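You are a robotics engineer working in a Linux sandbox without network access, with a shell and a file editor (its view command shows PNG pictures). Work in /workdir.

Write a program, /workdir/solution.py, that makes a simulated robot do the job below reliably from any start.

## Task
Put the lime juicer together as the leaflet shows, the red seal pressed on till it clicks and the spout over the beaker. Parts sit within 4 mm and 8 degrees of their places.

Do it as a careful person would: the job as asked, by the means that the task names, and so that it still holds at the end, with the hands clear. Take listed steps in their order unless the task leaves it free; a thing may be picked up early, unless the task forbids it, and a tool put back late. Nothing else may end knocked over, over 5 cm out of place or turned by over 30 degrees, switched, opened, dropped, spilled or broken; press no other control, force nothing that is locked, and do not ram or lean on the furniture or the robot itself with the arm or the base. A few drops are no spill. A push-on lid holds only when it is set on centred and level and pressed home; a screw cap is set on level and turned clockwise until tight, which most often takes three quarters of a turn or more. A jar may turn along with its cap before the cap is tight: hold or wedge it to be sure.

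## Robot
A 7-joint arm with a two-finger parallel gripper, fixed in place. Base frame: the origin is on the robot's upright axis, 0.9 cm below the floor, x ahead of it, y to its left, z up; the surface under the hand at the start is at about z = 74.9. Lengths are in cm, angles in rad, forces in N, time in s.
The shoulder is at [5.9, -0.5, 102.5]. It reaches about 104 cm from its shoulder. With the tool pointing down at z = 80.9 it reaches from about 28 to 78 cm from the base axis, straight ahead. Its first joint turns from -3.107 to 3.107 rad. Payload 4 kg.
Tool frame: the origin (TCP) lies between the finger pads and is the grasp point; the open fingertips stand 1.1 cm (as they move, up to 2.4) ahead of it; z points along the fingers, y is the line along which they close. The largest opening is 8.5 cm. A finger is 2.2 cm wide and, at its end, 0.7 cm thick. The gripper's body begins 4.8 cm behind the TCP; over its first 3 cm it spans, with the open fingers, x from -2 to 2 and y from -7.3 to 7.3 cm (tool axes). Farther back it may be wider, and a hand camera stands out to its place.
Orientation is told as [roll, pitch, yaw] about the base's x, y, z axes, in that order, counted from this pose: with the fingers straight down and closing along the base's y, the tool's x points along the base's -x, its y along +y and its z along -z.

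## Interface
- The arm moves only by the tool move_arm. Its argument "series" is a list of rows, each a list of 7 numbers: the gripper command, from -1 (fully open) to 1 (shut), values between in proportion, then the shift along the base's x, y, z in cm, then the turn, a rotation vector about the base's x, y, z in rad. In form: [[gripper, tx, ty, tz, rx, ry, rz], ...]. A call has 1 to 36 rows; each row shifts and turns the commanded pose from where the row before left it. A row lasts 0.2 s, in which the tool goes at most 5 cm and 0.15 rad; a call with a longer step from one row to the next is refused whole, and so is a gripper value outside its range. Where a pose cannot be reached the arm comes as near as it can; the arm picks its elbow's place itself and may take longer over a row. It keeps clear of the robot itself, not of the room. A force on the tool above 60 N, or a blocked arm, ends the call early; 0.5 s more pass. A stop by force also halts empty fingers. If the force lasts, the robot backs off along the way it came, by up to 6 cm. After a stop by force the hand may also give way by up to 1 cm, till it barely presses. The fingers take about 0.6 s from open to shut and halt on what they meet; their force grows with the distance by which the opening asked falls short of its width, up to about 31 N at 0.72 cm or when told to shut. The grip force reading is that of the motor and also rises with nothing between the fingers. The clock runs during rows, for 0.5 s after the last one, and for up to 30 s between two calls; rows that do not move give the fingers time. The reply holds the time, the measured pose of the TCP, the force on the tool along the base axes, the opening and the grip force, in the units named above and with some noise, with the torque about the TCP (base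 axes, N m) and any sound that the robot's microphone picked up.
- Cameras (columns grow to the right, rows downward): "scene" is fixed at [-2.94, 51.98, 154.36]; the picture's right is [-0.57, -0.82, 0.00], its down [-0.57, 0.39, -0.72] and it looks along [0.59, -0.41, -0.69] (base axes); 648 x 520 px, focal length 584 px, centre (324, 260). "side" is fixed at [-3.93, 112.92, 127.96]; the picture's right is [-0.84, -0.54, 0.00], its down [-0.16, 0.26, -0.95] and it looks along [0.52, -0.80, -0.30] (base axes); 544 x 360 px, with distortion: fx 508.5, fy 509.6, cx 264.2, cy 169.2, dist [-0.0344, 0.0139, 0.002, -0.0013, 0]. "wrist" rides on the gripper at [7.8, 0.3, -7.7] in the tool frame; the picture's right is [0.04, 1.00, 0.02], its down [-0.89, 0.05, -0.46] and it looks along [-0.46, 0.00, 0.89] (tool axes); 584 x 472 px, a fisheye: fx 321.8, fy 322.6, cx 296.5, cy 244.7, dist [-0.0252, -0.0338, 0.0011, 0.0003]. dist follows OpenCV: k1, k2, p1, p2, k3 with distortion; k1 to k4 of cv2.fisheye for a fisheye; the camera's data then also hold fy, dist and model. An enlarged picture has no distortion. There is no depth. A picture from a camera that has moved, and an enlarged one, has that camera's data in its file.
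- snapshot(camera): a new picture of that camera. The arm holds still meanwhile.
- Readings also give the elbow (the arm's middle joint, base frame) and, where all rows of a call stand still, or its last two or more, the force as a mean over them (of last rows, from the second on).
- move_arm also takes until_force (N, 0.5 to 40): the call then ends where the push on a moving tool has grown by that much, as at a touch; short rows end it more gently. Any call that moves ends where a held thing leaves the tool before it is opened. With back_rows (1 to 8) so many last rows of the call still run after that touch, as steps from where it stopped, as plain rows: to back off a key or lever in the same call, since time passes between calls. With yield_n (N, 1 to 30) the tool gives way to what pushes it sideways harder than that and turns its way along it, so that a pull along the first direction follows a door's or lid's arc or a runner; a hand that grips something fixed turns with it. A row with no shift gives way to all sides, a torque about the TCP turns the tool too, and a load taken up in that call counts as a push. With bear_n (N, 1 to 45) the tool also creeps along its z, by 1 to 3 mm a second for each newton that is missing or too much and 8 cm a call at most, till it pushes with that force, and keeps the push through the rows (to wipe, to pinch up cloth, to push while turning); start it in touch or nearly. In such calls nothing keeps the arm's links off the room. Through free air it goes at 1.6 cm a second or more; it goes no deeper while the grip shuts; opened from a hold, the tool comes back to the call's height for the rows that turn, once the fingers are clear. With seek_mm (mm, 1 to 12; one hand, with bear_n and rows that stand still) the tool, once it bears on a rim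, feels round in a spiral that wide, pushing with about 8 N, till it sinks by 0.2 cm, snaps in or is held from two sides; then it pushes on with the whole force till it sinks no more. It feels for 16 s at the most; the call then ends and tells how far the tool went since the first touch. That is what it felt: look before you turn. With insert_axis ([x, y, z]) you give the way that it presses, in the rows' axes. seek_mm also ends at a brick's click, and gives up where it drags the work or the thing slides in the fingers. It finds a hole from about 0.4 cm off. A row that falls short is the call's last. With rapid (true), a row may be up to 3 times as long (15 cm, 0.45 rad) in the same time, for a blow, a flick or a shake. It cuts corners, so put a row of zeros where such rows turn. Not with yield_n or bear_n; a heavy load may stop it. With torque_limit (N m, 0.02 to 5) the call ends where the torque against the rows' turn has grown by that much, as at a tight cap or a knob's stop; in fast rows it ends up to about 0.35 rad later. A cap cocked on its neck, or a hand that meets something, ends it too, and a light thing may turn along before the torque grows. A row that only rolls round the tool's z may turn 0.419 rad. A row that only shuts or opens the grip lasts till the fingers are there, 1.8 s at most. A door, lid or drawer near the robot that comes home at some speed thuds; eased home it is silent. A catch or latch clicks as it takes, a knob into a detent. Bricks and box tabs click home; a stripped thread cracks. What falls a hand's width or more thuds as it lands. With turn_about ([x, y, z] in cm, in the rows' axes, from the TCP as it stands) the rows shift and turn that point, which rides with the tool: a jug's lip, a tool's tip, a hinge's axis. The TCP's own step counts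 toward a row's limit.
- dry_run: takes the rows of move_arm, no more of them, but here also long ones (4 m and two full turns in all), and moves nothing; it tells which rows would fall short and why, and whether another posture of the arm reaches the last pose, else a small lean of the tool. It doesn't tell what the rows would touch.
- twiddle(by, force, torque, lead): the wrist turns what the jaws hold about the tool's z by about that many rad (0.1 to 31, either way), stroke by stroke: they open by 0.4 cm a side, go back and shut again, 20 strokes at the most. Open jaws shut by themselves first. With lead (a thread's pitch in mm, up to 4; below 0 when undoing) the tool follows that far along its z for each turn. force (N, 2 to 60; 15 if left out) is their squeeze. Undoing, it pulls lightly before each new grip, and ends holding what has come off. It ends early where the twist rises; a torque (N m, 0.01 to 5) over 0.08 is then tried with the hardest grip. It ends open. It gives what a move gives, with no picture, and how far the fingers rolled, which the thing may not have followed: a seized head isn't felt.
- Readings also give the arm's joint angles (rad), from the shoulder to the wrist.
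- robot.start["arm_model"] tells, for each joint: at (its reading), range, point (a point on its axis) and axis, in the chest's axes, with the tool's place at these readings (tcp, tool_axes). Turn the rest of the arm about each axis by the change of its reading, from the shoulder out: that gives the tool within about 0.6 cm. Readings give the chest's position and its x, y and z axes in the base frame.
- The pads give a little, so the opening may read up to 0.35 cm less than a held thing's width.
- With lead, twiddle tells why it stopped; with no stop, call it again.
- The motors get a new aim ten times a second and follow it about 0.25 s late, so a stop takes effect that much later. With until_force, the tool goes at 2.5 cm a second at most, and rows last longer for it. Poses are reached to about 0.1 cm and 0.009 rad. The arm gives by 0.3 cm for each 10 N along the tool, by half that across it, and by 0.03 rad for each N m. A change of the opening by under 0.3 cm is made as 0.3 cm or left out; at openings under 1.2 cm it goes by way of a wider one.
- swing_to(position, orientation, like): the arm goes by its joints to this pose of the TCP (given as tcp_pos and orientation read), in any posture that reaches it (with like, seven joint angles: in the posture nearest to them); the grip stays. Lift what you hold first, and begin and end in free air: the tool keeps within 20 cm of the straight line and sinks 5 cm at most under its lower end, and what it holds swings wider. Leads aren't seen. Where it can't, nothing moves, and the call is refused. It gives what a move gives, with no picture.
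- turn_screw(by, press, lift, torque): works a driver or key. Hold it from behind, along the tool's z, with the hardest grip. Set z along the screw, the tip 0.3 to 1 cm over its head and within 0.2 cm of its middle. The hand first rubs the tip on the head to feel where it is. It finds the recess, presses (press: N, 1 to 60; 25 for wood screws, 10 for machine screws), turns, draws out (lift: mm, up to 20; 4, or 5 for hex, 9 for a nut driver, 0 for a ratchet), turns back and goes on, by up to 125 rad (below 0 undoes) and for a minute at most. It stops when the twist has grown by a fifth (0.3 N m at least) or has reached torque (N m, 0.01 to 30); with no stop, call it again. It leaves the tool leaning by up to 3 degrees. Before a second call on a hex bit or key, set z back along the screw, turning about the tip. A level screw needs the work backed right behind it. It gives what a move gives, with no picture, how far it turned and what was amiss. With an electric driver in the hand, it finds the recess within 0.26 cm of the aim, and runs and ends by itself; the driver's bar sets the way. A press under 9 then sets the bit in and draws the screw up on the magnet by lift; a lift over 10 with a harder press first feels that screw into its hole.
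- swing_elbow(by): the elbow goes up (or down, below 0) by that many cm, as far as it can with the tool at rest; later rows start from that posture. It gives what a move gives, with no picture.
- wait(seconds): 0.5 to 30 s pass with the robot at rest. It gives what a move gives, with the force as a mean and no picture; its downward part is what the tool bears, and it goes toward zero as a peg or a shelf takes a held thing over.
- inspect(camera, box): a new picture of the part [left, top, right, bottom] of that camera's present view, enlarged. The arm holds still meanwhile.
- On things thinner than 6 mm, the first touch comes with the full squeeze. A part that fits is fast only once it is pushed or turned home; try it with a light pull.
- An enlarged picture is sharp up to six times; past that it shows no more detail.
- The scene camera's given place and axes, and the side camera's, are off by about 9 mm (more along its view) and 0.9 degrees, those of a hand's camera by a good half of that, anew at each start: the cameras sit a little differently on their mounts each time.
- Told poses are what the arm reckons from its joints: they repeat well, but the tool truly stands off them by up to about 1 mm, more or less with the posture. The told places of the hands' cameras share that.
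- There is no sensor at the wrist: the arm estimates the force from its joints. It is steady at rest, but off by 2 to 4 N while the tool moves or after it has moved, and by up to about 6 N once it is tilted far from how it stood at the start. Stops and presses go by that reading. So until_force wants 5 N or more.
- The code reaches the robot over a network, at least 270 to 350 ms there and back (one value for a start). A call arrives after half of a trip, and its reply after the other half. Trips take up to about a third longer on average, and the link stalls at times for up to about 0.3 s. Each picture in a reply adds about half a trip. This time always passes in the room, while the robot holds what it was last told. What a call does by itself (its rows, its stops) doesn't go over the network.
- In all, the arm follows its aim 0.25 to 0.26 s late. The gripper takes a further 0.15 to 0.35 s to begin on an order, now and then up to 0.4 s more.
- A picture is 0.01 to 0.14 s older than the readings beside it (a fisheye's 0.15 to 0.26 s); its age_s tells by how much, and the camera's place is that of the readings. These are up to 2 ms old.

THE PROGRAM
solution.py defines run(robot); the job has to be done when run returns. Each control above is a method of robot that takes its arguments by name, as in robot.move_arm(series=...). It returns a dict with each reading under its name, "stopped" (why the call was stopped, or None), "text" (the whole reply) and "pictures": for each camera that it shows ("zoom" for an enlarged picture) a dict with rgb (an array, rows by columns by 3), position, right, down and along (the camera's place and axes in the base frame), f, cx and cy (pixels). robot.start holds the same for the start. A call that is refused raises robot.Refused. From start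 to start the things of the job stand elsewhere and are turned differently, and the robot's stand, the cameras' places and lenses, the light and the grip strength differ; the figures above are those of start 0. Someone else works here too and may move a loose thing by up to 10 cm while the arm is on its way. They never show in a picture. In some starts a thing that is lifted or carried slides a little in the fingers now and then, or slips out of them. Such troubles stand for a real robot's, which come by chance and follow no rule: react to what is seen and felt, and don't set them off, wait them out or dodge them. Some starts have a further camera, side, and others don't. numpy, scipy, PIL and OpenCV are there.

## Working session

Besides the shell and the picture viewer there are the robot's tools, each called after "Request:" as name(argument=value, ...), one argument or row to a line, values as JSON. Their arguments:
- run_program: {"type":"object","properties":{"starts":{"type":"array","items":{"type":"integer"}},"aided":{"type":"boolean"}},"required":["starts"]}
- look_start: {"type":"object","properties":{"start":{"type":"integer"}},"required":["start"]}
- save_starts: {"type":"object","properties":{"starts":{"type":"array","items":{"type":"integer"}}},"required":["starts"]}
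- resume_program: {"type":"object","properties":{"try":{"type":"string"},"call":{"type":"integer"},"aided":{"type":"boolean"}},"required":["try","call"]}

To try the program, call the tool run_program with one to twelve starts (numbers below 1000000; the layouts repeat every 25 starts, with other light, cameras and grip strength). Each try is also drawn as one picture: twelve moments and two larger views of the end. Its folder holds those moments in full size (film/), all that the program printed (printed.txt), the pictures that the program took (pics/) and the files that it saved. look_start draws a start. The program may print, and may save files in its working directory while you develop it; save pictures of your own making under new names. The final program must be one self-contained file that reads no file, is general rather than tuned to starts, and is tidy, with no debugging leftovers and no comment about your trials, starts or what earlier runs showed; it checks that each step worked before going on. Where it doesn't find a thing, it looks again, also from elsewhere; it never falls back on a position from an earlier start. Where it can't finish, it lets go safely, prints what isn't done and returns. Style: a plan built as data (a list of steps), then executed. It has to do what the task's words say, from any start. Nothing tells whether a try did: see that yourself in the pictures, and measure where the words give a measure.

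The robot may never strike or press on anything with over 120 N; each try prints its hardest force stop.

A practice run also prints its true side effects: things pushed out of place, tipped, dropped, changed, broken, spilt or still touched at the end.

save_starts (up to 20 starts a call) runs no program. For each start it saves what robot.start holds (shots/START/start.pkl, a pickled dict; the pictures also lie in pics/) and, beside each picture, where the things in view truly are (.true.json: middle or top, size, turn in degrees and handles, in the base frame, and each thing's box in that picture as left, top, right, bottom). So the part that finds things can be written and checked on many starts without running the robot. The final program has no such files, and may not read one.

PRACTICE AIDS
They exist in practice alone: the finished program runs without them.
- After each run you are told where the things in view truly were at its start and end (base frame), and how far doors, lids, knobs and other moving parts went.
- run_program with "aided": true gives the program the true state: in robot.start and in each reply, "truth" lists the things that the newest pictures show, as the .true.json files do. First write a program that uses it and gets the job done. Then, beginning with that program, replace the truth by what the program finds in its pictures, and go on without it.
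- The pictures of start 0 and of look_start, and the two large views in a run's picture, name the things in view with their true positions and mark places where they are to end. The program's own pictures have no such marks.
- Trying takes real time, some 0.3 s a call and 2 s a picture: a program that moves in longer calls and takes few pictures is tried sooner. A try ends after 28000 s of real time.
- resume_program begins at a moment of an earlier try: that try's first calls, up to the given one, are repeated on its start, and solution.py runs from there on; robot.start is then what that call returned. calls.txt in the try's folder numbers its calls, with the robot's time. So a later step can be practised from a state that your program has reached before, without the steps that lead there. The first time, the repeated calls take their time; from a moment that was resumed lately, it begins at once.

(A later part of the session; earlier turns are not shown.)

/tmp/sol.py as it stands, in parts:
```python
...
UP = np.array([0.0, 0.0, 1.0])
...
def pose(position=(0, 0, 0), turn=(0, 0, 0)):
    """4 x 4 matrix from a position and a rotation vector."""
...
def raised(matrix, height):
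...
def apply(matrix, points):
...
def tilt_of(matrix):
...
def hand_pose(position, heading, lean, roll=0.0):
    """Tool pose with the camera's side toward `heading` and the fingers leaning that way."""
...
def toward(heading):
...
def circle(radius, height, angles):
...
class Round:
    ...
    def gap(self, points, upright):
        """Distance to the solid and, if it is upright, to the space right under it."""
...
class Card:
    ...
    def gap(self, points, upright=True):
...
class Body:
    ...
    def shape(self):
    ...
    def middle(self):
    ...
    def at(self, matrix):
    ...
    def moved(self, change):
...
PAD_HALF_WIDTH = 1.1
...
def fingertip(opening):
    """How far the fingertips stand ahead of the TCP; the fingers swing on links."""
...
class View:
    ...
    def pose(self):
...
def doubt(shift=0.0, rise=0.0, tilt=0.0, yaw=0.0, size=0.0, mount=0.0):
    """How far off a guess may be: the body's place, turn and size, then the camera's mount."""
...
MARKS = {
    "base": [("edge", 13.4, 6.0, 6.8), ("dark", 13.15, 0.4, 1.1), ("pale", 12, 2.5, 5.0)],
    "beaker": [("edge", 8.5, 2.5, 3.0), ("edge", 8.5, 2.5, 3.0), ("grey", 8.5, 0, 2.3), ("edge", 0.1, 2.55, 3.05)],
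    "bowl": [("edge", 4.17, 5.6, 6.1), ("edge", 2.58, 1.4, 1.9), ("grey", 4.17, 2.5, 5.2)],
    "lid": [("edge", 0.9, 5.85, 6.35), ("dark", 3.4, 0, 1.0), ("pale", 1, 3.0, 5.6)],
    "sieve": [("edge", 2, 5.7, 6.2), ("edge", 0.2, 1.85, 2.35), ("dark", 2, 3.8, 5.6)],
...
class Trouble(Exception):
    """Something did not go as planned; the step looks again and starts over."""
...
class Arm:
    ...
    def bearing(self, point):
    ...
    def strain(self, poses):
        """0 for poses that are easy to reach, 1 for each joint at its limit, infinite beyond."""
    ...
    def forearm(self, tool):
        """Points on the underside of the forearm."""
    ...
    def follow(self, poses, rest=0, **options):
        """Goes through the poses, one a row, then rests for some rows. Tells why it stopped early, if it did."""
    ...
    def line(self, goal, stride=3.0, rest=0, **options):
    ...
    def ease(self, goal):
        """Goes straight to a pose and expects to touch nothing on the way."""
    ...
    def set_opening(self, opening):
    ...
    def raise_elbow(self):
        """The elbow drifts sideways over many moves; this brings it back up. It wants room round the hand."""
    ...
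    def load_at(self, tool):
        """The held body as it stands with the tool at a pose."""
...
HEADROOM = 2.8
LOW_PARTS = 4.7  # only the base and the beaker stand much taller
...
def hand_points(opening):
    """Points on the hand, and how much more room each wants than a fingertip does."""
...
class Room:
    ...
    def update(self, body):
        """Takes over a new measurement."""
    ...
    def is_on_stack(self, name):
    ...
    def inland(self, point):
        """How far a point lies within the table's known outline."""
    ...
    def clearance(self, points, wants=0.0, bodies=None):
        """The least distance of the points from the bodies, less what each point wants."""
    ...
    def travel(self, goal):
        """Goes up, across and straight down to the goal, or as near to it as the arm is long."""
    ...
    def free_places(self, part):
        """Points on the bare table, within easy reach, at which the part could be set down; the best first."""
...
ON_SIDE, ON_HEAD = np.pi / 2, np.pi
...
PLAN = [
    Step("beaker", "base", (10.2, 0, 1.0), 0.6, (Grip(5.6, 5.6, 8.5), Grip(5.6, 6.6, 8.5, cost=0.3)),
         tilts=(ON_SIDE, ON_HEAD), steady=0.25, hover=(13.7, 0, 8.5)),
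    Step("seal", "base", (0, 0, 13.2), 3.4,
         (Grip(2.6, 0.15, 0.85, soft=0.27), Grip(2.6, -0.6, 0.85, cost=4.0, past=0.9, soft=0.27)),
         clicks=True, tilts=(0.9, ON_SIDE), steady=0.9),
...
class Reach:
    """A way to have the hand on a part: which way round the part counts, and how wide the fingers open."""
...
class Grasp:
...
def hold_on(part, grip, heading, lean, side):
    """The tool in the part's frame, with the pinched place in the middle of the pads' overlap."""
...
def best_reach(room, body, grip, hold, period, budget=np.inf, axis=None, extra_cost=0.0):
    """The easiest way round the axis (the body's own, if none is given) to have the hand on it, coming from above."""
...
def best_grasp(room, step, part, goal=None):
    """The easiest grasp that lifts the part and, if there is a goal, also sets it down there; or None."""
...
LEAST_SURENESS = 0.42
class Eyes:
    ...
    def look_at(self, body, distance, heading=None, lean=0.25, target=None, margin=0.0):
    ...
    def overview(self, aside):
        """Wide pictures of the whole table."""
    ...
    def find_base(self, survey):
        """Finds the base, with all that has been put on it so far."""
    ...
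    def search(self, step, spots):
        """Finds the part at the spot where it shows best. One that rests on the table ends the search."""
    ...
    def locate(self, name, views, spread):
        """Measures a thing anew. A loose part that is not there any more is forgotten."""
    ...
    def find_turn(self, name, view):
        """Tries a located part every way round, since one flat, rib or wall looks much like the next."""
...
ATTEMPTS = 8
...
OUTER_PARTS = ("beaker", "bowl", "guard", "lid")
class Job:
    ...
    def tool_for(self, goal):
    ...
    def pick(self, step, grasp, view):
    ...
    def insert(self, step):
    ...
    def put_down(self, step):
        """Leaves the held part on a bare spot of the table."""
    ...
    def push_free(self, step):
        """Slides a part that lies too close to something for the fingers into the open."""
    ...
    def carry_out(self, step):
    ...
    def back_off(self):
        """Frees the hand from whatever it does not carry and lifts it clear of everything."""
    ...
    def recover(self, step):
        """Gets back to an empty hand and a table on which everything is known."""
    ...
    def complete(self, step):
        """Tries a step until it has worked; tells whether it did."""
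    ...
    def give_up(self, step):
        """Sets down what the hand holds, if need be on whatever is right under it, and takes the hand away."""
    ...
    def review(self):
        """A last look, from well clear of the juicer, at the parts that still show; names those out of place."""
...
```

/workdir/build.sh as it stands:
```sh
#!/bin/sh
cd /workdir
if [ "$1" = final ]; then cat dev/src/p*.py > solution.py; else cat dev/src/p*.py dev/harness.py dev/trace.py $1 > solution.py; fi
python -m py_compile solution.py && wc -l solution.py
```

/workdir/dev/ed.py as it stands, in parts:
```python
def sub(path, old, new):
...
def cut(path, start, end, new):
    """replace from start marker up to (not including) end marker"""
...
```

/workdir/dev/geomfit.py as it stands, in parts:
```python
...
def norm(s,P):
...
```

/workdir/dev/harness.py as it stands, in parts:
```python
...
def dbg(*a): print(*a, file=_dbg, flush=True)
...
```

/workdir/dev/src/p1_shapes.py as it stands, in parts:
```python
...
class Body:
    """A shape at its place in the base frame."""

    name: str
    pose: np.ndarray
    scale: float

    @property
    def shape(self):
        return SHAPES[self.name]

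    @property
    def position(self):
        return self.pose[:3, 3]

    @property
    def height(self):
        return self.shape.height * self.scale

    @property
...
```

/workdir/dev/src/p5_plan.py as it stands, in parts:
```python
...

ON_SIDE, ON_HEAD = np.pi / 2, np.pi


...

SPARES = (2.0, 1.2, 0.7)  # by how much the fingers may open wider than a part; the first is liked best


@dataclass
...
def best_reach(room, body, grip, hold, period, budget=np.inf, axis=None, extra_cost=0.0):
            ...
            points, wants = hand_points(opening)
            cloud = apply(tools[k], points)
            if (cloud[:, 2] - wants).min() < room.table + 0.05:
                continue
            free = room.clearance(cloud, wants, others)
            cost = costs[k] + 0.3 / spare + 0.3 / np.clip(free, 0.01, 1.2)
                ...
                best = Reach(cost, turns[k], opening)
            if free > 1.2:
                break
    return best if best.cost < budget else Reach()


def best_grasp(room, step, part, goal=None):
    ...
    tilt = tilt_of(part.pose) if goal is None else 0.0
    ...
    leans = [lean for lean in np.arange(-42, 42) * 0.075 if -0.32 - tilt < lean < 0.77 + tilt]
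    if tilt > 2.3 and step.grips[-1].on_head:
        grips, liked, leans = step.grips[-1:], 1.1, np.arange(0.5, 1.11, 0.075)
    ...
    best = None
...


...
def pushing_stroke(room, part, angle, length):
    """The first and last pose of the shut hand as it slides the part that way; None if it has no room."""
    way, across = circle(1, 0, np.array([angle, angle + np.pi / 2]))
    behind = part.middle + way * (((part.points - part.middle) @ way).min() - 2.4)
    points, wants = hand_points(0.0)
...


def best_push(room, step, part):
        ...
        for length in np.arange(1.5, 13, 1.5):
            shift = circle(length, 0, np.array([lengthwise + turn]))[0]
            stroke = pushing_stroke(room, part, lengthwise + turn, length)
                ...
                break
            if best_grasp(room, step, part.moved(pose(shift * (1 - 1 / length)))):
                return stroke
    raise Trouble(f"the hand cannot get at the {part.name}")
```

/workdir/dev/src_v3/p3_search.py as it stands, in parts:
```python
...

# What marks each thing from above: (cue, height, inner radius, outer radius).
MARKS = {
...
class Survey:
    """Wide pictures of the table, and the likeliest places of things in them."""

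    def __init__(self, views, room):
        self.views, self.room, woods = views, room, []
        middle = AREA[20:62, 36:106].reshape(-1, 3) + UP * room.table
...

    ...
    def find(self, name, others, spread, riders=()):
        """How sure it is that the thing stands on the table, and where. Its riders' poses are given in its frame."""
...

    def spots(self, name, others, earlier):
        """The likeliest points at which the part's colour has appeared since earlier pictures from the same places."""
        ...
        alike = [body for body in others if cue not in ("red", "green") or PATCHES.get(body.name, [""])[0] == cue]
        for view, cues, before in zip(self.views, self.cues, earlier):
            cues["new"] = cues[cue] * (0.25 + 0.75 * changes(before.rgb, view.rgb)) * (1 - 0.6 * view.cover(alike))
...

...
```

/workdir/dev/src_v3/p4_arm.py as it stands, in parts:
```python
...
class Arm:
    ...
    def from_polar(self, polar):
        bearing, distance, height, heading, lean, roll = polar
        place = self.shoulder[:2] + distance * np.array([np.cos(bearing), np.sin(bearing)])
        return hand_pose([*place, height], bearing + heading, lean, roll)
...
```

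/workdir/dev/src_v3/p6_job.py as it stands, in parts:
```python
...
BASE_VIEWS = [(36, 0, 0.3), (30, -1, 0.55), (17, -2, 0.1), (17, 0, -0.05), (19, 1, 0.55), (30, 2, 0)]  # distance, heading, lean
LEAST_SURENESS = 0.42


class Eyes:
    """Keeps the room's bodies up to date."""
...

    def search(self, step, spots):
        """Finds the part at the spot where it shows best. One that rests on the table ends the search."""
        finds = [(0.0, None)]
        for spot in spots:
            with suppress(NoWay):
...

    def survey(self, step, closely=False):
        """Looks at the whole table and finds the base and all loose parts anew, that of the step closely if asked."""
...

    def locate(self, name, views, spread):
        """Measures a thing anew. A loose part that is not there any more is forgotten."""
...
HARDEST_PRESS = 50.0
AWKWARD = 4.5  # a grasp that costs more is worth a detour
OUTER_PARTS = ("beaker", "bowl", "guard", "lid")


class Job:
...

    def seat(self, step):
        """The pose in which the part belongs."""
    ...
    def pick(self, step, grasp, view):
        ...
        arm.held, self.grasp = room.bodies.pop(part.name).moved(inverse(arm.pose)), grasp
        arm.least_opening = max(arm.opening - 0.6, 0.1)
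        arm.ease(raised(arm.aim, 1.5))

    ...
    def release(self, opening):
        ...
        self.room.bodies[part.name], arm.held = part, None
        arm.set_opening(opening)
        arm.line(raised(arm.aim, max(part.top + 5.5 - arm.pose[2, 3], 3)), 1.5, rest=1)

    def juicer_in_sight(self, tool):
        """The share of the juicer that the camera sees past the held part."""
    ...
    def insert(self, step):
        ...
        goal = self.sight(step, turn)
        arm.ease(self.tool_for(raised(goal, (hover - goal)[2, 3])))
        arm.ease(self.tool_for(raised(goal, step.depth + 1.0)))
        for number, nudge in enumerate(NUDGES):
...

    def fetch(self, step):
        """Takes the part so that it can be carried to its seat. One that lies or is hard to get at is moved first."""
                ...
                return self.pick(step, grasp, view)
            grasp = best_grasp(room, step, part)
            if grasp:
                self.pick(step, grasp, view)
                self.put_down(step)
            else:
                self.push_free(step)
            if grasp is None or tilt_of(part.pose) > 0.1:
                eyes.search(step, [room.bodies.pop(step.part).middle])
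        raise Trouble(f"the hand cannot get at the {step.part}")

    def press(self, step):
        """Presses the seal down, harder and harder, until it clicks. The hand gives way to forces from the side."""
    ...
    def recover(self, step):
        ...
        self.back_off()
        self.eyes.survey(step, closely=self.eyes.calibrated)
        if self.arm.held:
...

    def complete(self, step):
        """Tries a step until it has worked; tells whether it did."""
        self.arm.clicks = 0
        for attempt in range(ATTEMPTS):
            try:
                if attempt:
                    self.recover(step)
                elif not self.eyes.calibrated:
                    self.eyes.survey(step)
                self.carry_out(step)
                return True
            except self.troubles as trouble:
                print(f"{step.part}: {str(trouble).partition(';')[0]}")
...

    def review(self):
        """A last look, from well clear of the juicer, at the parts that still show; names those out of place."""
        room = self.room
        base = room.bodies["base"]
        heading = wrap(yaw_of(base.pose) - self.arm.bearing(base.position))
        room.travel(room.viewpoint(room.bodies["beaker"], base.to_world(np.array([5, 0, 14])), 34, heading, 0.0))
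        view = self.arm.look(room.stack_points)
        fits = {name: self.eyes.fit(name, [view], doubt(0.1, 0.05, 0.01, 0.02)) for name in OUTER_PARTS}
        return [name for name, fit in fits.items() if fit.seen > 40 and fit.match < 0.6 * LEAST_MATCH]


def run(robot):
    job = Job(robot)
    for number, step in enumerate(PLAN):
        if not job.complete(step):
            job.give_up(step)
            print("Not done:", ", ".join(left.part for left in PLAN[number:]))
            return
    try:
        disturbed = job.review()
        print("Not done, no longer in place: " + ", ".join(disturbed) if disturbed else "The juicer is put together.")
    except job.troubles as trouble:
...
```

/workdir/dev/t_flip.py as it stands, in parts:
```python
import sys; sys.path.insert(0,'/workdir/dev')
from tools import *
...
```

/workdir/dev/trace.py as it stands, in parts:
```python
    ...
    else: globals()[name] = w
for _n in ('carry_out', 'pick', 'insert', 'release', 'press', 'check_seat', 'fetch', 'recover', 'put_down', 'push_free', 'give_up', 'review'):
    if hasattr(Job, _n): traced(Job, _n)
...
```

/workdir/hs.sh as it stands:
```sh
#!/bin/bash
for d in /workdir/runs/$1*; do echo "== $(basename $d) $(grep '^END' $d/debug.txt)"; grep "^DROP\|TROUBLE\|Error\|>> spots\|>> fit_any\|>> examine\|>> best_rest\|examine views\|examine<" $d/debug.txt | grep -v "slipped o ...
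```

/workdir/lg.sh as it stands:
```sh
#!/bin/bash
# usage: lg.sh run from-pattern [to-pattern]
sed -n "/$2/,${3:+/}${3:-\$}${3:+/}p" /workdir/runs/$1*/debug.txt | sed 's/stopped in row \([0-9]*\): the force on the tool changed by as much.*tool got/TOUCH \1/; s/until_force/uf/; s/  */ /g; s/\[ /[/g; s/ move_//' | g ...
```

```bash
cd /workdir && cat > /tmp/e.py <<'E'
import sys; sys.path.insert(0,'/workdir/dev')
from ed import *
sub(p5, "            if free > 1.2:\n", "            if cost >= best.cost and free > 1.2:\n")
sub(p5, "    way, across = circle(1, 0, np.array([angle, angle + np.pi / 2]))\n", "    way, across = toward(angle), toward(angle + np.pi / 2)\n")
sub(p5, "shift = circle(length, 0, np.array([lengthwise + turn]))[0]", "shift = length * toward(lengthwise + turn)")
sub(p4, "distance * np.array([np.cos(bearing), np.sin(bearing)])", "distance * toward(bearing)[:2]")
open(p5,'a').write('''

def levering_stroke(room, part):
    """Poses in which the open fingers get under a disc that rests on its knob and tip it over its far edge."""
    radius, others = part.shape.radius * part.scale, room.others(part.name)
    arc = [(1.1 - 1.7 * np.cos(angle), 1.7 * np.sin(angle)) for angle in np.arange(0.47, 1.9, 0.06)]
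    path = radius * np.array([*np.linspace((-1.35, 0.385), (-0.85, 0.385), 6), (-0.7, 0.5), (-0.55, 0.63), *arc])
    upper_corner = pose((PAD_HALF_WIDTH, 0, fingertip(LEVERING_OPENING)))
    points, wants = hand_points(LEVERING_OPENING)
    foot = np.array([*part.middle[:2], room.table])
    best, best_cost = None, np.inf
    for heading in np.arange(24) * np.pi / 12:
        tools = [hand_pose(foot + ahead * toward(heading) + up * UP, heading, 1.08) @ inverse(upper_corner)
                 for ahead, up in path]
        landed = part.moved(pose(2.1 * radius * toward(heading)))
        cost = room.arm.strain(tools).max() - 0.2 * min(room.inland(landed.middle), 8)
        if (cost < best_cost and room.inland(landed.middle) > 0 and room.clearance(landed.points, bodies=others) > 1
                and part.gap(apply(tools[2], points)).min() > 0
                and all(room.clearance(apply(tool, points), wants, others) > 0.5 for tool in tools[::3])):
            best, best_cost = tools, cost
    return best
''')
sub(p5, "# by how much the fingers may open wider than a part; the first is liked best\n", "# by how much the fingers may open wider than a part; the first is liked best\nLEVERING_OPENING = 3.5\n")

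sub(p6, "LEAST_SURENESS = 0.42\n", 'LEAST_SURENESS = 0.42\nWIDE_MATCH = 0.52  # in wide pictures, more edges fit by chance\nOUTER_PARTS = ("beaker", "bowl", "guard", "lid")\n')
sub(p6, 'worth a detour\nOUTER_PARTS = ("beaker", "bowl", "guard", "lid")\n', 'worth a detour\n')
cut(p6, "    def survey(self", "    def locate(", '''    def is_in_place(self, name, views):
        fit = self.fit(name, views, doubt(0.1, 0.05, yaw=0.01))
        return fit.seen < 100 or fit.match > WIDE_MATCH

    def survey(self, suspect=None):
        """Looks at the whole table and finds everything anew.

        The suspect step's part gets a close look, and so does any that is missing or has been knocked off the juicer.
        """
        room, in_hand = self.room, self.arm.held and self.arm.held.name
        aside = (0, 0.17, -0.17)[self.misses % 3]
        views = self.overview(aside)
        survey = Survey(views, self.first_views.setdefault(aside, views), room)
        self.wood = survey.wood
        self.misses += 1
        loose = [step for step in sorted(PLAN, key=lambda step: step == suspect)
                 if step.part not in (*room.stack, in_hand) and not room.is_on_stack(step.part)]
        for step in loose:
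            room.bodies.pop(step.part, None)
        if not self.calibrated or not self.is_in_place("base", views):
            self.find_base(survey)
        for step in loose:
            sureness, body = survey.find(step.part, room.others(), doubt(0.3, yaw=0.15))
            if sureness > LEAST_SURENESS:
                room.bodies[step.part] = body
        if not len(room.outline):
            room.outline = cv2.convexHull(np.float32(np.concatenate([body.points[:, :2] for body in room.others()])))
        for step in loose[::-1]:
            if step == suspect or step.part not in room.bodies:
                self.search(step, survey)
        for step in PLAN:
            if step.part in OUTER_PARTS and step.part in room.stack and not self.is_in_place(step.part, views):
                room.stack.remove(step.part)
                self.search(step, survey)
        if all(step.part in (*room.bodies, in_hand) for step in PLAN):
            self.misses = 0

''')
cut(p6, "    def search(self", "        for spot in spots:", '''    def search(self, step, survey=None):
        """Looks for the part where it is thought to be, then where the survey shows its colour.

        It is taken to be where it shows best. One that rests on the table ends the search.
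        """
        last = [self.room.bodies.pop(step.part).middle] if step.part in self.room.bodies else []
        hints = survey.spots(step.part, self.room.others()) if survey else []
        spots = last + [spot for spot in hints if not last or np.linalg.norm(spot - last[0]) > 2]
        finds = [(0.0, None)]
''')
sub(p3, '''    def __init__(self, views, room):
        self.views, self.room, woods = views, room, []''', '''    def __init__(self, views, earlier, room):
        self.views, self.earlier, self.room, woods = views, earlier, room, []''')
sub(p3, "def spots(self, name, others, earlier):", "def spots(self, name, others):")
sub(p3, "zip(self.views, self.cues, earlier)", "zip(self.views, self.cues, self.earlier)")
sub(p6, '''        arm.set_opening(opening)
        arm.line(raised(arm.aim, max(part.top''', '''        arm.set_opening(opening)
        if self.grasp.grip.on_head:  # a finger is in the part's hole, and the part leans on it
            arm.line(arm.aim @ pose(-9 * UP), 0.4)
        arm.line(raised(arm.aim, max(part.top''')
cut(p6, "            grasp = best_grasp(room, step, part)\n", "        raise Trouble(f\"the hand cannot get at the {step.part}\")\n\n    def press", '''            grasp = best_grasp(room, step, part)
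            if grasp:
                self.pick(step, grasp, view)
                self.put_down(step)
            elif step.part == "lid" and tilt_of(part.pose) > OVERTURNED:
                self.lever_over(step)
            else:
                self.push_free(step)
            if grasp is None or tilt_of(part.pose) > 0.1:
                eyes.search(step)
''')
sub(p6, "    def fetch(self", '''    def lever_over(self, step):
        """Turns a part that rests on its knob back on its foot."""
        arm = self.arm
        stroke = levering_stroke(self.room, self.room.bodies[step.part])
        if stroke is None:
            return self.push_free(step)
        self.room.travel(raised(stroke[0], LOW_PARTS + HEADROOM))
        arm.set_opening(LEVERING_OPENING)
        arm.ease(stroke[0])
        stopped = arm.follow(stroke, rest=1, until_force=9)
        self.room.update(self.room.bodies[step.part].moved(pose(0.7 * (stroke[-1] - stroke[0])[:3, 3] * [1, 1, 0])))
        if stopped:
            raise Trouble(stopped)

    def fetch(self''')
sub(p5, "ON_SIDE, ON_HEAD = np.pi / 2, np.pi\n", "ON_SIDE, OVERTURNED, ON_HEAD = np.pi / 2, 2.3, np.pi  # tilts\n")
sub(p5, "if tilt > 2.3 and", "if tilt > OVERTURNED and")
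sub(p5, "            if best_grasp(room, step, part.moved(pose(shift * (1 - 1 / length)))):\n", '''            moved = part.moved(pose(shift * (1 - 1 / length)))
            if levering_stroke(room, moved) if rests_on_knob(part) else best_grasp(room, step, moved):
''')
sub(p5, "def levering_stroke(", '''def rests_on_knob(part):
    return part.name == "lid" and tilt_of(part.pose) > OVERTURNED


def levering_stroke(''')
sub(p6, '''            grasp = best_grasp(room, step, part)
            if grasp:
                self.pick(step, grasp, view)
                self.put_down(step)
            elif step.part == "lid" and tilt_of(part.pose) > OVERTURNED:
                self.lever_over(step)
''', '''            grasp = None if rests_on_knob(part) else best_grasp(room, step, part)
            if grasp:
                self.pick(step, grasp, view)
                self.put_down(step)
            elif rests_on_knob(part) and levering_stroke(room, part):
                self.lever_over(part)
''')
cut(p6, "    def lever_over(", "        self.room.travel(raised(stroke[0]", '''    def lever_over(self, part):
        """Turns a part that rests on its knob back on its foot."""
        arm, stroke = self.arm, levering_stroke(self.room, part)
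''')
sub(p6, "self.room.update(self.room.bodies[step.part].moved(pose(0.7", "self.room.update(part.moved(pose(0.7")
sub(p6, "        arm.least_opening = max(arm.opening - 0.6, 0.1)\n", "        arm.least_opening, arm.clicks = max(arm.opening - 0.6, 0.1), 0\n")
sub(p6, "    def seat(self, step):", '''    @property
    def steps_left(self):
        return [step for step in PLAN if step.part not in self.room.stack]

    def seat(self, step):''')
sub(p6, "self.eyes.survey(step, closely=self.eyes.calibrated)", "self.eyes.survey(suspect=step if self.eyes.calibrated else None)")
cut(p6, "    def complete(", "            except self.troubles", '''    def complete(self, step):
        """Tries a step until it has worked or an earlier one has come undone; tells whether the job can go on."""
        for attempt in range(ATTEMPTS):
            try:
                if attempt:
                    self.recover(step)
                elif not self.eyes.calibrated:
                    self.eyes.survey()
                if step == self.steps_left[0]:
                    self.carry_out(step)
                return True
''')
cut(p6, "    def review(", None, '''    def review(self):
        """A last look, from well clear of the juicer; tells whether all parts are still in place."""
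        try:
            self.eyes.survey()
        except self.troubles as trouble:
            print(f"The last look failed: {trouble}")
        return not self.steps_left


def run(robot):
    job = Job(robot)
    for _ in range(2 * len(PLAN)):
        step = job.steps_left[0]
        if not job.complete(step):
            job.give_up(step)
            break
        if not job.steps_left and job.review():
            print("The juicer is put together.")
            return
    print("Not done:", ", ".join(step.part for step in job.steps_left))
''')
sub(p6, '''        arm.ease(self.tool_for(raised(goal, (hover - goal)[2, 3])))
''', '''        corner = raised(goal, (hover - goal)[2, 3])
        if room.clearance(arm.held.at(corner).points) == 0:  # the spout is in the way: down first, then across
            corner = raised(hover, (goal - hover)[2, 3] + step.depth + 1.0)
        arm.ease(self.tool_for(corner))
''')
E
python /tmp/e.py; python dev/t_flip.py | cut -c1-170 | grep bowl; grep -n '"base"\|"beaker"' dev/src/p3_search.py | head -4
```

```text
0 bowl [44. 27. 77.] ('cost 1.4', 6.0, array([ 0.61, 49.89, 80.07,  1.71,  1.1 , -0.  ])) 0.2s rest [ 0.71 42.98 83.12 -1.23 -1.   -0.  ] tilt 1.04 6.0 1.7s
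1 bowl [39. 29. 76.] ('cost 1.5', 5.9, array([ 0.75, 47.12, 78.92, -1.6 ,  1.1 , -0.  ])) 0.1s rest [ 0.75 39.97 80.08  1.08 -1.    0.  ] tilt 1.04 5.9 1.2s
2 bowl [ 67. -40.  75.] ('cost 1.0', 5.9, array([-0.61, 76.08, 78.31,  1.15,  1.02, -0.  ])) 0.1s rest [-0.65 66.56 80.22 -1.71 -1.1  -0.  ] tilt 1.02 5.9 0.6s
3 bowl [ 89. -28.  76.] ('cost 2.3', 5.8, array([-0.34, 85.09, 78.93, -0.76,  0.95,  0.  ])) 0.2s rest [-0.28 81.09 79.48  2.37 -0.95  0.  ] tilt 1.24 5.8 1.0s
4 bowl [ 68. -49.  77.] ('cost 0.9', 6.8, array([-0.66, 75.68, 79.89,  1.01,  0.95, -0.  ])) 0.1s rest [-0.66 73.58 81.18  1.97 -1.05 -0.  ] tilt 1.14 6.8 0.7s
5 bowl [ 66. -40.  76.] ('cost 1.0', 5.8, array([-0.62, 74.95, 78.97,  1.18,  1.02, -0.  ])) 0.1s rest [-0.56 64.85 81.42 -1.8  -1.1  -0.  ] tilt 1.02 5.8 0.7s
7:    "base": [("edge", 13.4, 6.0, 6.8), ("dark", 13.15, 0.4, 1.1), ("pale", 12, 2.5, 5.0)],
8:    "beaker": [("edge", 8.5, 2.5, 3.0), ("edge", 8.5, 2.5, 3.0), ("grey", 8.5, 0, 2.3), ("edge", 0.1, 2.55, 3.05)],
18:PATCHES = {"beaker": ("grey", 3.0), "bowl": ("grey", 5.0), "lid": ("pale", 5.0), "sieve": ("dark", 5.5),
21:NOSES = {"base": (7.8, 13.3, 0.8), "bowl": (6.6, 9.0, 0.9)}
```

```bash
cd /workdir && cat > /tmp/e.py <<'E'
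import sys; sys.path.insert(0,'/workdir/dev')
from ed import *
sub(p6, "        if room.clearance(arm.held.at(corner).points) == 0:  # the spout is in the way: down first, then across\n", "        if step.hover and room.clearance(arm.held.at(corner).points) == 0:  # down first, then in under the spout\n")
sub(p6, "sorted(PLAN, key=lambda step: step == suspect)", "sorted(PLAN, key=lambda step: (step == suspect, list(MARKS).index(step.part)))")
sub(p3, "# What marks each thing from above: (cue, height, inner radius, outer radius).", "# What marks each thing from above: (cue, height, inner radius, outer radius). The plainest to see come first.")
sub('/workdir/dev/trace.py', "'give_up', 'review')", "'give_up', 'review', 'lever_over')")
E
python /tmp/e.py; cat > dev/exp_flip.py <<'E'
# ---- experiment: turn flat parts on their heads, then let the job right them
FLIPS = ['bowl', 'sieve', 'lid']
def flip(job, step):
    arm, room, eyes = job.arm, job.room, job.eyes
    view = eyes.look_at(room.bodies[step.part], 22); arm.raise_elbow(); eyes.locate(step.part, [view], doubt(0.4, yaw=0.2)); part = eyes.find_turn(step.part, view)
    grip = [g for g in step.grips if not g.on_head][-1]
    holds = [(hold_on(part, grip, h, lean, side), lean) for lean in (-.6, -.5, -.4) for h in (np.arange(12) * np.pi / 6 if step.period else [0]) for side in (1, -1)]
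    reach, hold, lean = min([(best_reach(room, part, grip, h, step.period), h, l) for h, l in holds], key=lambda o: o[0].cost + 10 * o[2])
    if reach.cost == np.inf: dbg('FLIP no grasp'); return False
    job.pick(step, Grasp(grip, hold, reach, Reach(), 0), view)
    pts, w = hand_points(4.0)
    for place in room.free_places(part)[:200:4]:
        for h in (1.3, -1.3, 0.9, -0.9, 1.7, -1.7):
            h += arm.bearing(place); tool = hand_pose(place + 7.3 * UP + 5 * toward(h), h, 1.5); back = pose(-13 * toward(h) + 2 * UP) @ tool
            if arm.strain([tool, back, raised(tool, 8)]).max() < 1.5 and all(room.clearance(apply(t, pts)) > 1 and room.clearance(arm.forearm(t)) > 1 for t in (tool, back)) and room.clearance(arm.load_at(tool).points) > 1:
                room.travel(raised(tool, 8)); arm.ease(tool); arm.held = None; arm.set_opening(arm.opening + 1.5); arm.line(back, .5); arm.line(raised(back, 12)); return True
    job.put_down(step); dbg('FLIP no place'); return False
def _run(robot):
    job = Job(robot); arm, room, eyes = job.arm, job.room, job.eyes
    for _ in range(3):
        try: eyes.survey(); break
        except Trouble: job.back_off()
    for step in [s for s in PLAN if s.part in FLIPS]:
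        try:
            if not flip(job, step): continue
        except Trouble: pass
        for k in range(3):
            try:
                job.recover(step); dbg('DROP', step.part, 'tilt', TRUTH[step.part]['tilt']); t = TRUTH[step.part]['tilt']
                job.fetch(step); job.put_down(step); print(step.part, 'righted from', t, 'attempt', k); break
            except Trouble as e: print(step.part, str(e)[:60])
E
./build.sh dev/exp_flip.py
```

```text
2067 solution.py
```

Request:
run_program(
  starts=[100,101,102,107],
  aided=true,
)

```text
start 100: the program ran to its end; ended at 550 s after 186 calls; force stops 0; side effects: none; picture: runs/023_start100/film.png
truly, at the start (base frame, cm): juicer base middle [67.7, -1.2, 83.1], turned 114.0 degrees; juice beaker middle [50.4, -0.2, 79.1], turned -177.0 degrees; juice bowl middle [42.5, 28.3, 76.9], turned 133.0 degrees; pulp sieve middle [53.7, -40.4, 76.4], turned -77.0 degrees; drive coupling middle [70.2, -20.6, 76.4], turned 0.0 degrees; reamer cone middle [51.6, -20.5, 77.1], turned 31.0 degrees; splash guard middle [71.1, -34.7, 77.3], turned 117.0 degrees; juicer lid middle [62.8, 29.0, 76.6], turned 179.0 degrees; shaft seal middle [43.1, 13.9, 75.3], turned -72.0 degrees
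truly, at the end (base frame, cm): juicer base middle [67.7, -1.2, 83.1], turned 114.0 degrees; juice beaker middle [50.4, -0.2, 79.1], turned -177.0 degrees; juice bowl middle [40.4, 30.0, 76.9], turned 180.0 degrees; pulp sieve middle [52.0, -34.0, 76.4], turned -77.0 degrees; drive coupling middle [70.2, -20.6, 76.4], turned 0.0 degrees; reamer cone middle [51.6, -20.5, 77.1], turned 31.0 degrees; splash guard middle [71.1, -34.7, 77.3], turned 117.0 degrees; juicer lid middle [56.0, 16.0, 76.6], turned -30.0 degrees; shaft seal middle [43.1, 13.9, 75.3], turned -72.0 degrees; leaflet middle [96.6, 27.7, 87.7], turned -84.0 degrees
bowl righted from 0 attempt 0
lid righted from 180 attempt 0

start 101: the program ran to its end; ended at 532 s after 170 calls; force stops 0; side effects: none; picture: runs/023_start101/film.png
truly, at the start (base frame, cm): juicer base middle [59.9, -0.7, 81.8], turned -180.0 degrees; juice beaker middle [40.3, -6.9, 77.9], turned 31.0 degrees; juice bowl middle [40.3, 29.0, 75.8], turned -4.0 degrees; pulp sieve middle [59.6, 22.5, 75.3], turned -158.0 degrees; drive coupling middle [40.7, 9.8, 75.3], turned -177.0 degrees; reamer cone middle [44.9, 5.8, 76.0], turned 132.0 degrees; splash guard middle [46.3, -40.2, 76.2], turned -100.0 degrees; juicer lid middle [52.4, -22.4, 75.5], turned -19.0 degrees; shaft seal middle [35.2, -16.5, 74.2], turned -15.0 degrees
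truly, at the end (base frame, cm): juicer base middle [59.9, -0.7, 81.8], turned -180.0 degrees; juice beaker middle [40.3, -6.9, 77.9], turned 31.0 degrees; juice bowl middle [51.1, -22.0, 79.1], turned -119.0 degrees; pulp sieve middle [60.6, 25.3, 75.3], turned -135.0 degrees; drive coupling middle [40.7, 9.8, 75.3], turned -177.0 degrees; reamer cone middle [44.9, 5.8, 76.0], turned 132.0 degrees; splash guard middle [46.3, -40.2, 76.2], turned -100.0 degrees; juicer lid middle [52.4, -22.4, 75.5], turned -19.0 degrees; shaft seal middle [35.2, -16.5, 74.2], turned -15.0 degrees
bowl no place to put the bowl down
bowl no place to put the bowl down
bowl no place to put the bowl down
sieve the arm does not reach its goal
sieve the arm does not reach its goal
sieve the arm does not reach its goal
lid the arm does not reach its goal
lid the arm does not reach its goal
lid the arm does not reach its goal

start 102: the program ran to its end; ended at 633 s after 215 calls; force stops 0; side effects: none; picture: runs/023_start102/film.png
truly, at the start (base frame, cm): juicer base middle [54.5, -20.4, 81.1], turned 87.0 degrees; juice beaker middle [41.6, -1.0, 77.2], turned -100.0 degrees; juice bowl middle [68.2, -38.9, 75.1], turned 61.0 degrees; pulp sieve middle [43.8, 11.0, 74.6], turned 126.0 degrees; drive coupling middle [52.3, -2.5, 74.6], turned -121.0 degrees; reamer cone middle [45.6, -33.7, 75.2], turned -110.0 degrees; splash guard middle [66.1, 6.3, 75.5], turned -89.0 degrees; juicer lid middle [39.3, -52.1, 74.8], turned 160.0 degrees; shaft seal middle [75.1, -7.8, 73.5], turned -87.0 degrees
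truly, at the end (base frame, cm): juicer base middle [54.5, -20.4, 81.1], turned 87.0 degrees; juice beaker middle [41.6, -1.0, 77.2], turned -100.0 degrees; juice bowl middle [58.8, -42.7, 75.1], turned 60.0 degrees; pulp sieve middle [50.2, 14.1, 74.6], turned 144.0 degrees; drive coupling middle [52.3, -2.5, 74.6], turned -121.0 degrees; reamer cone middle [45.6, -33.7, 75.2], turned -110.0 degrees; splash guard middle [66.1, 6.3, 75.5], turned -89.0 degrees; juicer lid middle [43.4, -44.5, 74.8], turned -93.0 degrees; shaft seal middle [75.1, -7.8, 73.5], turned -87.0 degrees
bowl the bowl has slipped out of the fingers
bowl righted from 0 attempt 1
lid the hand cannot get at the lid
lid the hand cannot get at the lid
lid the hand cannot get at the lid

start 107: the program ran to its end; ended at 904 s after 303 calls; force stops 0; side effects: none; picture: runs/023_start107/film.png
truly, at the start (base frame, cm): juicer base middle [61.0, -2.8, 83.3], turned -107.0 degrees; juice beaker middle [35.4, 2.7, 79.2], turned -141.0 degrees; juice bowl middle [60.7, 17.4, 77.1], turned -81.0 degrees; pulp sieve middle [62.7, -36.4, 76.5], turned 159.0 degrees; drive coupling middle [33.6, -27.0, 76.6], turned -104.0 degrees; reamer cone middle [35.6, -12.1, 77.2], turned -130.0 degrees; splash guard middle [40.0, 21.9, 77.5], turned -47.0 degrees; juicer lid middle [37.3, -44.0, 76.7], turned -86.0 degrees; shaft seal middle [48.5, -1.0, 75.4], turned 42.0 degrees
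truly, at the end (base frame, cm): juicer base middle [61.0, -2.8, 83.3], turned -107.0 degrees; juice beaker middle [35.4, 2.7, 79.2], turned -141.0 degrees; juice bowl middle [61.6, 21.2, 77.1], turned -30.0 degrees; pulp sieve middle [50.6, -27.2, 76.5], turned -123.0 degrees; drive coupling middle [33.6, -27.0, 76.6], turned -104.0 degrees; reamer cone middle [35.6, -12.1, 77.2], turned -130.0 degrees; splash guard middle [40.0, 21.9, 77.5], turned -47.0 degrees; juicer lid middle [57.3, -37.9, 76.7], turned -119.0 degrees; shaft seal middle [48.5, -1.0, 75.4], turned 42.0 degrees
bowl righted from 0 attempt 0
sieve righted from 84 attempt 0
lid the lid is not found
lid the lid is not found
lid the lid is not found
```

```bash
cd /workdir && N=32 ./hs.sh 023 | grep -v '^FIT'| cut -c1-120; grep FLIP runs/023*/debug.txt
```

```text
== 023_start100 END cpu 110
spots [[-1.5, -0.6, 3.4], [-50.3, 0.7, 12.9], [-5.8, -0.3, 12.9]]
faw [19, 20]  m 0.71/0.71 [76.23 7.45 76.87] tilt 1 | truth [77.4, 8.7, 76.9] tilt 0
examine [76.2 7.47 76.9 ] tilt 0 | truth [77.4, 8.7, 76.9] tilt 0
DROP bowl tilt 0
best_rest tool [42. 29.61 78.08] [1.57 0.3 0. ] tilt 0.01
best_rest tool [ 49.89 -29.03 79.49] [ 0.52 -0.6 0. ] tilt 0.01
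spots [[0.3, -0.7, 1.4], [-11.0, -61.7, -0.6], [-4.0, -0.4, 13.2]]
faw [36, 37]  m 0.73/0.73 [65.56 19.32 76.54] tilt 180 | truth [65.6, 19.3, 76.6] tilt 180
examine [65.56 19.32 76.54] tilt 180 | truth [65.6, 19.3, 76.6] tilt 180
DROP lid tilt 180
faw [40, 41]  m 0.72/0.70 [67.97 23.13 76.48] tilt 179 | truth [68.0, 23.1, 76.6] tilt 180
examine [67.98 23.12 76.46] tilt 179 | truth [68.0, 23.1, 76.6] tilt 180
faw [44, 45]  m 0.79/0.69 [78.61 13.99 76.55] tilt 0 | truth [78.6, 14.0, 76.6] tilt 0
examine [78.6 14. 76.57] tilt 0 | truth [78.6, 14.0, 76.6] tilt 0
best_rest tool [55.71 15.72 79.38] [0.79 0.25 0. ] tilt 0.02
== 023_start101 END cpu 273
spots [[-2.0, -0.6, 1.0], [-8.5, 5.6, 12.5], [-9.5, -6.6, 12.5]]
faw [19, 20]  m 0.68/0.63 [86.66 -2.82 75.99] tilt 2 | truth [88.4, -3.0, 76.0] tilt 2
examine [86.63 -2.76 75.92] tilt 0 | truth [88.4, -3.0, 76.0] tilt 2
DROP bowl tilt 2
!! TROUBLE no place to put the bowl down
spots [[-9.7, -24.2, -2.8], [-4.9, -16.2, 10.6], [54.6, 65.9, -2.8]]
faw [30, 31]  m 0.46/0.45 [ 33.97 -31.44 73.7 ] tilt 91 | truth [40.3, -6.9, 77.9] tilt 0
faw [32, 33]  m 0.43/0.21 [ 36.64 -24. 91.47] tilt 82 | truth [40.3, -6.9, 77.9] tilt 0
examine [ 36.64 -23.98 91.48] tilt 82 | truth [40.3, -6.9, 77.9] tilt 0
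faw [35, 36]  m 0.33/0.22 [94.63 61.41 76.66] tilt 95 | truth [40.3, -6.9, 77.9] tilt 0
!! TROUBLE no place to put the bowl down
!! TROUBLE no place to put the bowl down
!! TROUBLE stopped in row 2: the force on the tool changed by as much as was asked; the commanded pose now lies on the r
!! TROUBLE the arm does not reach its goal
!! TROUBLE the arm does not reach its goal
!! TROUBLE the arm does not reach its goal
!! TROUBLE stopped in row 3: the force on the tool changed by as much as was asked; the commanded pose now lies on the r
!! TROUBLE the arm does not reach its goal
!! TROUBLE the arm does not reach its goal
!! TROUBLE the arm does not reach its goal
== 023_start102 END cpu 185
spots [[0.0, 2.0, 1.1], [-45.0, 41.3, 12.5], [-46.1, 32.8, 3.3]]
faw [19, 20]  m 0.73/0.73 [ 65.4 -30.33 75. ] tilt 0 | truth [66.1, -31.9, 75.1] tilt 0
examine [ 65.39 -30.33 75.1 ] tilt 0 | truth [66.1, -31.9, 75.1] tilt 0
DROP bowl tilt 0
best_rest tool [ 60.09 -43.89 76.23] [ 1.05 -0.1 0. ] tilt 0.02
spots [[-0.1, 1.9, 1.1], [-3.6, 2.2, 12.5], [40.8, -16.6, -0.9]]
faw [30, 31]  m 0.73/0.73 [ 65.46 -30.25 75. ] tilt 0 | truth [66.2, -31.8, 75.1] tilt 0
examine [ 65.47 -30.24 75.1 ] tilt 0 | truth [66.2, -31.8, 75.1] tilt 0
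DROP bowl tilt 0
best_rest tool [ 58.04 -43.86 76.3 ] [ 0.79 -0.1 0. ] tilt 0.03
best_rest tool [46.78 18.16 77.74] [ 0.79 -0.6 -0. ] tilt 0.01
spots [[1.2, 1.6, -0.6], [-6.0, -9.4, -0.6], [-1.0, 0.9, 12.8]]
faw [47, 48]  m 0.70/0.70 [ 43.47 -44.43 74.72] tilt 180 | truth [43.4, -44.5, 74.8] tilt 180
examine [ 43.48 -44.44 74.73] tilt 180 | truth [43.4, -44.5, 74.8] tilt 180
DROP lid tilt 180
!! TROUBLE the hand cannot get at the lid
spots [[1.0, 1.4, -0.6], [-5.8, -9.6, -0.6], [-1.0, 0.9, 12.8]]
faw [56, 57]  m 0.71/0.71 [ 43.48 -44.44 74.73] tilt 180 | truth [43.4, -44.5, 74.8] tilt 180
examine [ 43.48 -44.45 74.74] tilt 180 | truth [43.4, -44.5, 74.8] tilt 180
DROP lid tilt 180
!! TROUBLE the hand cannot get at the lid
spots [[1.0, 1.1, -0.6], [-5.8, -9.4, -0.6], [-1.0, 0.4, 12.8]]
faw [65, 66]  m 0.71/0.70 [ 43.47 -44.44 74.71] tilt 180 | truth [43.4, -44.5, 74.8] tilt 180
== 023_start107 END cpu 197
spots [[-1.8, -1.6, 3.4], [-3.8, 0.7, 13.0], [27.0, -91.7, -0.9]]
faw [19, 20]  m 0.67/0.66 [60.74 14.42 77.05] tilt 0 | truth [61.9, 15.7, 77.1] tilt 0
examine [60.73 14.42 77.06] tilt 0 | truth [61.9, 15.7, 77.1] tilt 0
DROP bowl tilt 0
best_rest tool [60.07 21.99 78.22] [ 0.26 -0.05 -0. ] tilt 0.02
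spots [[10.3, -4.3, -19.3], [14.8, 49.0, -21.3], [9.6, 5.7, -7.4]]
faw [33, 34]  m 0.69/0.68 [ 57.25 -39.91 76.56] tilt 179 | truth [46.8, -35.1, 97.5] tilt 84
examine [ 57.28 -39.9 76.6 ] tilt 180 | truth [46.8, -35.1, 97.5] tilt 84
DROP sieve tilt 84
best_rest tool [ 47.29 -24.47 80.48] [-1.83 -0.95 0. ] tilt 1.17
faw [39, 40]  m 0.74/0.72 [ 49.63 -28.58 76.53] tilt 1 | truth [49.6, -28.5, 76.5] tilt 0
examine [ 49.65 -28.56 76.53] tilt 0 | truth [49.6, -28.5, 76.5] tilt 0
best_rest tool [ 46.16 -31.87 79.56] [-0.79 0. 0. ] tilt 0.01
spots [[1.4, 0.4, 1.5], [-8.6, -5.8, -0.5], [16.4, 1.7, -0.5]]
faw [53, 54]  m 0.70/0.69 [ 45.49 -38.41 76.71] tilt 180 | truth [45.5, -38.3, 76.7] tilt 180
examine [ 45.49 -38.4 76.69] tilt 180 | truth [45.5, -38.3, 76.7] tilt 180
DROP lid tilt 180
faw [57, 58]  m 0.71/0.71 [ 37.06 -39.64 76.71] tilt 180 | truth [37.1, -39.6, 76.7] tilt 180
examine [ 37.07 -39.64 76.71] tilt 180 | truth [37.1, -39.6, 76.7] tilt 180
faw [61, 62]  m 0.70/0.70 [ 45.68 -42.66 76.68] tilt 180 | truth [45.7, -42.6, 76.7] tilt 180
runs/023_start100/debug.txt:FLIP no place
runs/023_start102/debug.txt:FLIP no place
```

```bash
cd /workdir && W=170 ./lg.sh 023_start101 'DROP bowl' 'TROUBLE' | grep -v '^ #' | head -20; W=150 ./lg.sh 023_start107 'DROP lid' 'TROUBLE' | grep -A6 'lever_over\|push_free' | grep -v '^--' | head -50
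```

```text
DROP bowl tilt 2
>> fetch bowl cpu 64
FIT bowl locate<fetch views [22] m 0.67/0.67 n 329 d [0.02 -0.07 0. ] rot [0. 0. -0.3] | vs truth [-0.11 -0.03 0.21] yaw 0.0
>> find_turn | vs truth [-0.11 -0.03 0.21] yaw 0.0
>> best_grasp cost 6.70 Grip(width=0.3, low=2.2, high=4.2, offset=5.85, cost=2.0, heading=1.5707963267948966, past=inf, soft=0.0, on_head=False) lean 0.45 pick [1.5 0. 2.
>> best_grasp cost 2.50 Grip(width=3.7, low=0.75, high=2.6, offset=0.0, cost=0.0, heading=1.5707963267948966, past=inf, soft=0.0, on_head=False) lean 0.45 pick [1.04 0. 4
>> pick bowl cpu 71
FIT bowl locate<pick views [22, 23] m 0.68/0.67 n 679 d [0. -0.01 0. ] rot [0. 0. 0.] | vs truth [-0.11 -0.04 0.21] yaw 0.0
FIT bowl locate<pick views [24] m 0.64/0.65 n 266 d [0.02 -0.02 0. ] rot [0. 0. 0.] | vs truth [-0.09 -0.06 0.21] yaw 0.1
>> put_down bowl cpu 72
!! TROUBLE no place to put the bowl down
>> push_free lid cpu 128
 #205 30 t 579.5 [53.96 -35.89 86.88] F [-0.9 0.6 -0.9] w 8.51 0.2 q3 0.365
 #206 6 t 582.5 [53.97 -35.9 86.91] F [-1.1 0.9 -0.4] w 0.0 17.7 q3 0.365
 #207 9 {'uf': 9} t 586.7 [53.96 -35.91 78.44] F [0. -1.1 -0.7] w 0.0 17.8 q3 0.344
 #208 31 {'uf': 6} t 593.7 [44.1 -42.14 78.49] F [-0.7 0.4 -0.9] w 0.0 17.6 q3 0.335
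 #209 4 t 595.4 [45.59 -41.29 78.45] F [-0.4 -1.2 -1.1] w 0.0 17.8 q3 0.34
 #210 7 t 597.6 [45.52 -41.24 86.97] F [0.3 -1. -1.3] w 0.0 17.9 q3 0.379
>> push_free lid cpu 136
 #220 18 t 628.6 [29. -36.88 86.91] F [0.6 -0.9 -0.5] w 8.51 0.0 q3 -0.066
 #221 6 t 631.6 [29. -36.89 86.94] F [0.6 -0.9 -0.2] w 0.0 17.7 q3 -0.066
 #222 9 {'uf': 9} t 635.9 [29.06 -36.92 78.4 ] F [-0.4 -0.7 -1.4] w 0.0 17.9 q3 -0.049
 #223 27 {'uf': 6} t 642.1 [38.85 -40.31 78.52] F [0. -1.4 -1.6] w 0.0 17.8 q3 -0.042
 #224 4 t 643.7 [37.41 -39.84 78.46] F [0.2 -1.1 -1.4] w 0.0 18.2 q3 -0.044
 #225 7 t 645.9 [37.46 -39.82 87.03] F [0.1 0.9 -0.9] w 0.0 17.2 q3 -0.049
>> lever_over cpu 143
 #235 27 t 679.8 [35.16 -45.55 84.86] F [1.3 -0.5 0.9] w 8.48 0.0 q3 -1.232
 #236 6 t 682.7 [35.15 -45.55 84.88] F [1.4 -0.4 1.6] w 3.52 0.1 q3 -1.232
 #237 8 {'uf': 9} t 686.5 [35.13 -45.51 77.44] F [0.7 -0.6 1.3] w 3.52 0.0 q3 -1.168
 #238 33 {'uf': 9} t 696.0 [52.4 -40.86 85.11] F [1.1 0.6 0.7] w 3.52 0.1 q3 -1.197
 #239 23 t 701.7 [57.86 -41.54 90.33] F [0. -0.1 -1.3] w 3.52 0.0 q3 0.4
 #241 17 t 706.5 [55.45 -40.78 91.72] F [0.9 -0.6 -1.3] w 3.52 0.1 q3 -0.115
>> lever_over cpu 167
 #265 19 t 776.7 [40.51 -47.59 84.89] F [0.6 0.5 0.9] w 8.51 0.1 q3 -0.532
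 #266 6 t 779.5 [40.51 -47.59 84.92] F [0.5 0.5 1.5] w 3.55 0.1 q3 -0.532
 #267 8 {'uf': 9} t 783.3 [40.56 -47.65 77.38] F [0.4 -0.2 0.6] w 3.55 0.1 q3 -0.515
 #268 33 {'uf': 9} t 792.9 [56.01 -38.57 85.02] F [0.8 0.2 0.9] w 3.55 0.0 q3 -0.604
 #269 18 t 797.6 [61.1 -37.96 90.36] F [0.4 -1. -1.6] w 3.55 0.1 q3 1.026
 #271 17 t 802.4 [62.45 -34.78 90.34] F [-0.4 -0.8 -1.2] w 3.55 0.1 q3 0.635
>> lever_over cpu 191
 #296 18 t 876.3 [44.56 -45.1 84.9 ] F [1.4 0.4 1.1] w 8.48 0.0 q3 -0.531
 #297 6 t 879.1 [44.55 -45.1 84.93] F [1.5 0.4 1.7] w 3.52 0.1 q3 -0.531
 #298 8 {'uf': 9} t 883.0 [44.53 -45.11 77.34] F [1. -0.5 1.2] w 3.52 0.0 q3 -0.499
 #299 33 {'uf': 9} t 892.6 [60.01 -36.15 85.07] F [0.2 -0.6 0.1] w 3.52 0.0 q3 -0.604
 #300 26 t 898.9 [64.07 -30.96 91.74] F [-0.4 -0.5 -1.1] w 3.52 0.1 q3 0.857
 #302 14 t 903.0 [62.26 -34.07 91.76] F [-0.4 0.2 0. ] w 3.52 0.0 q3 0.476
```

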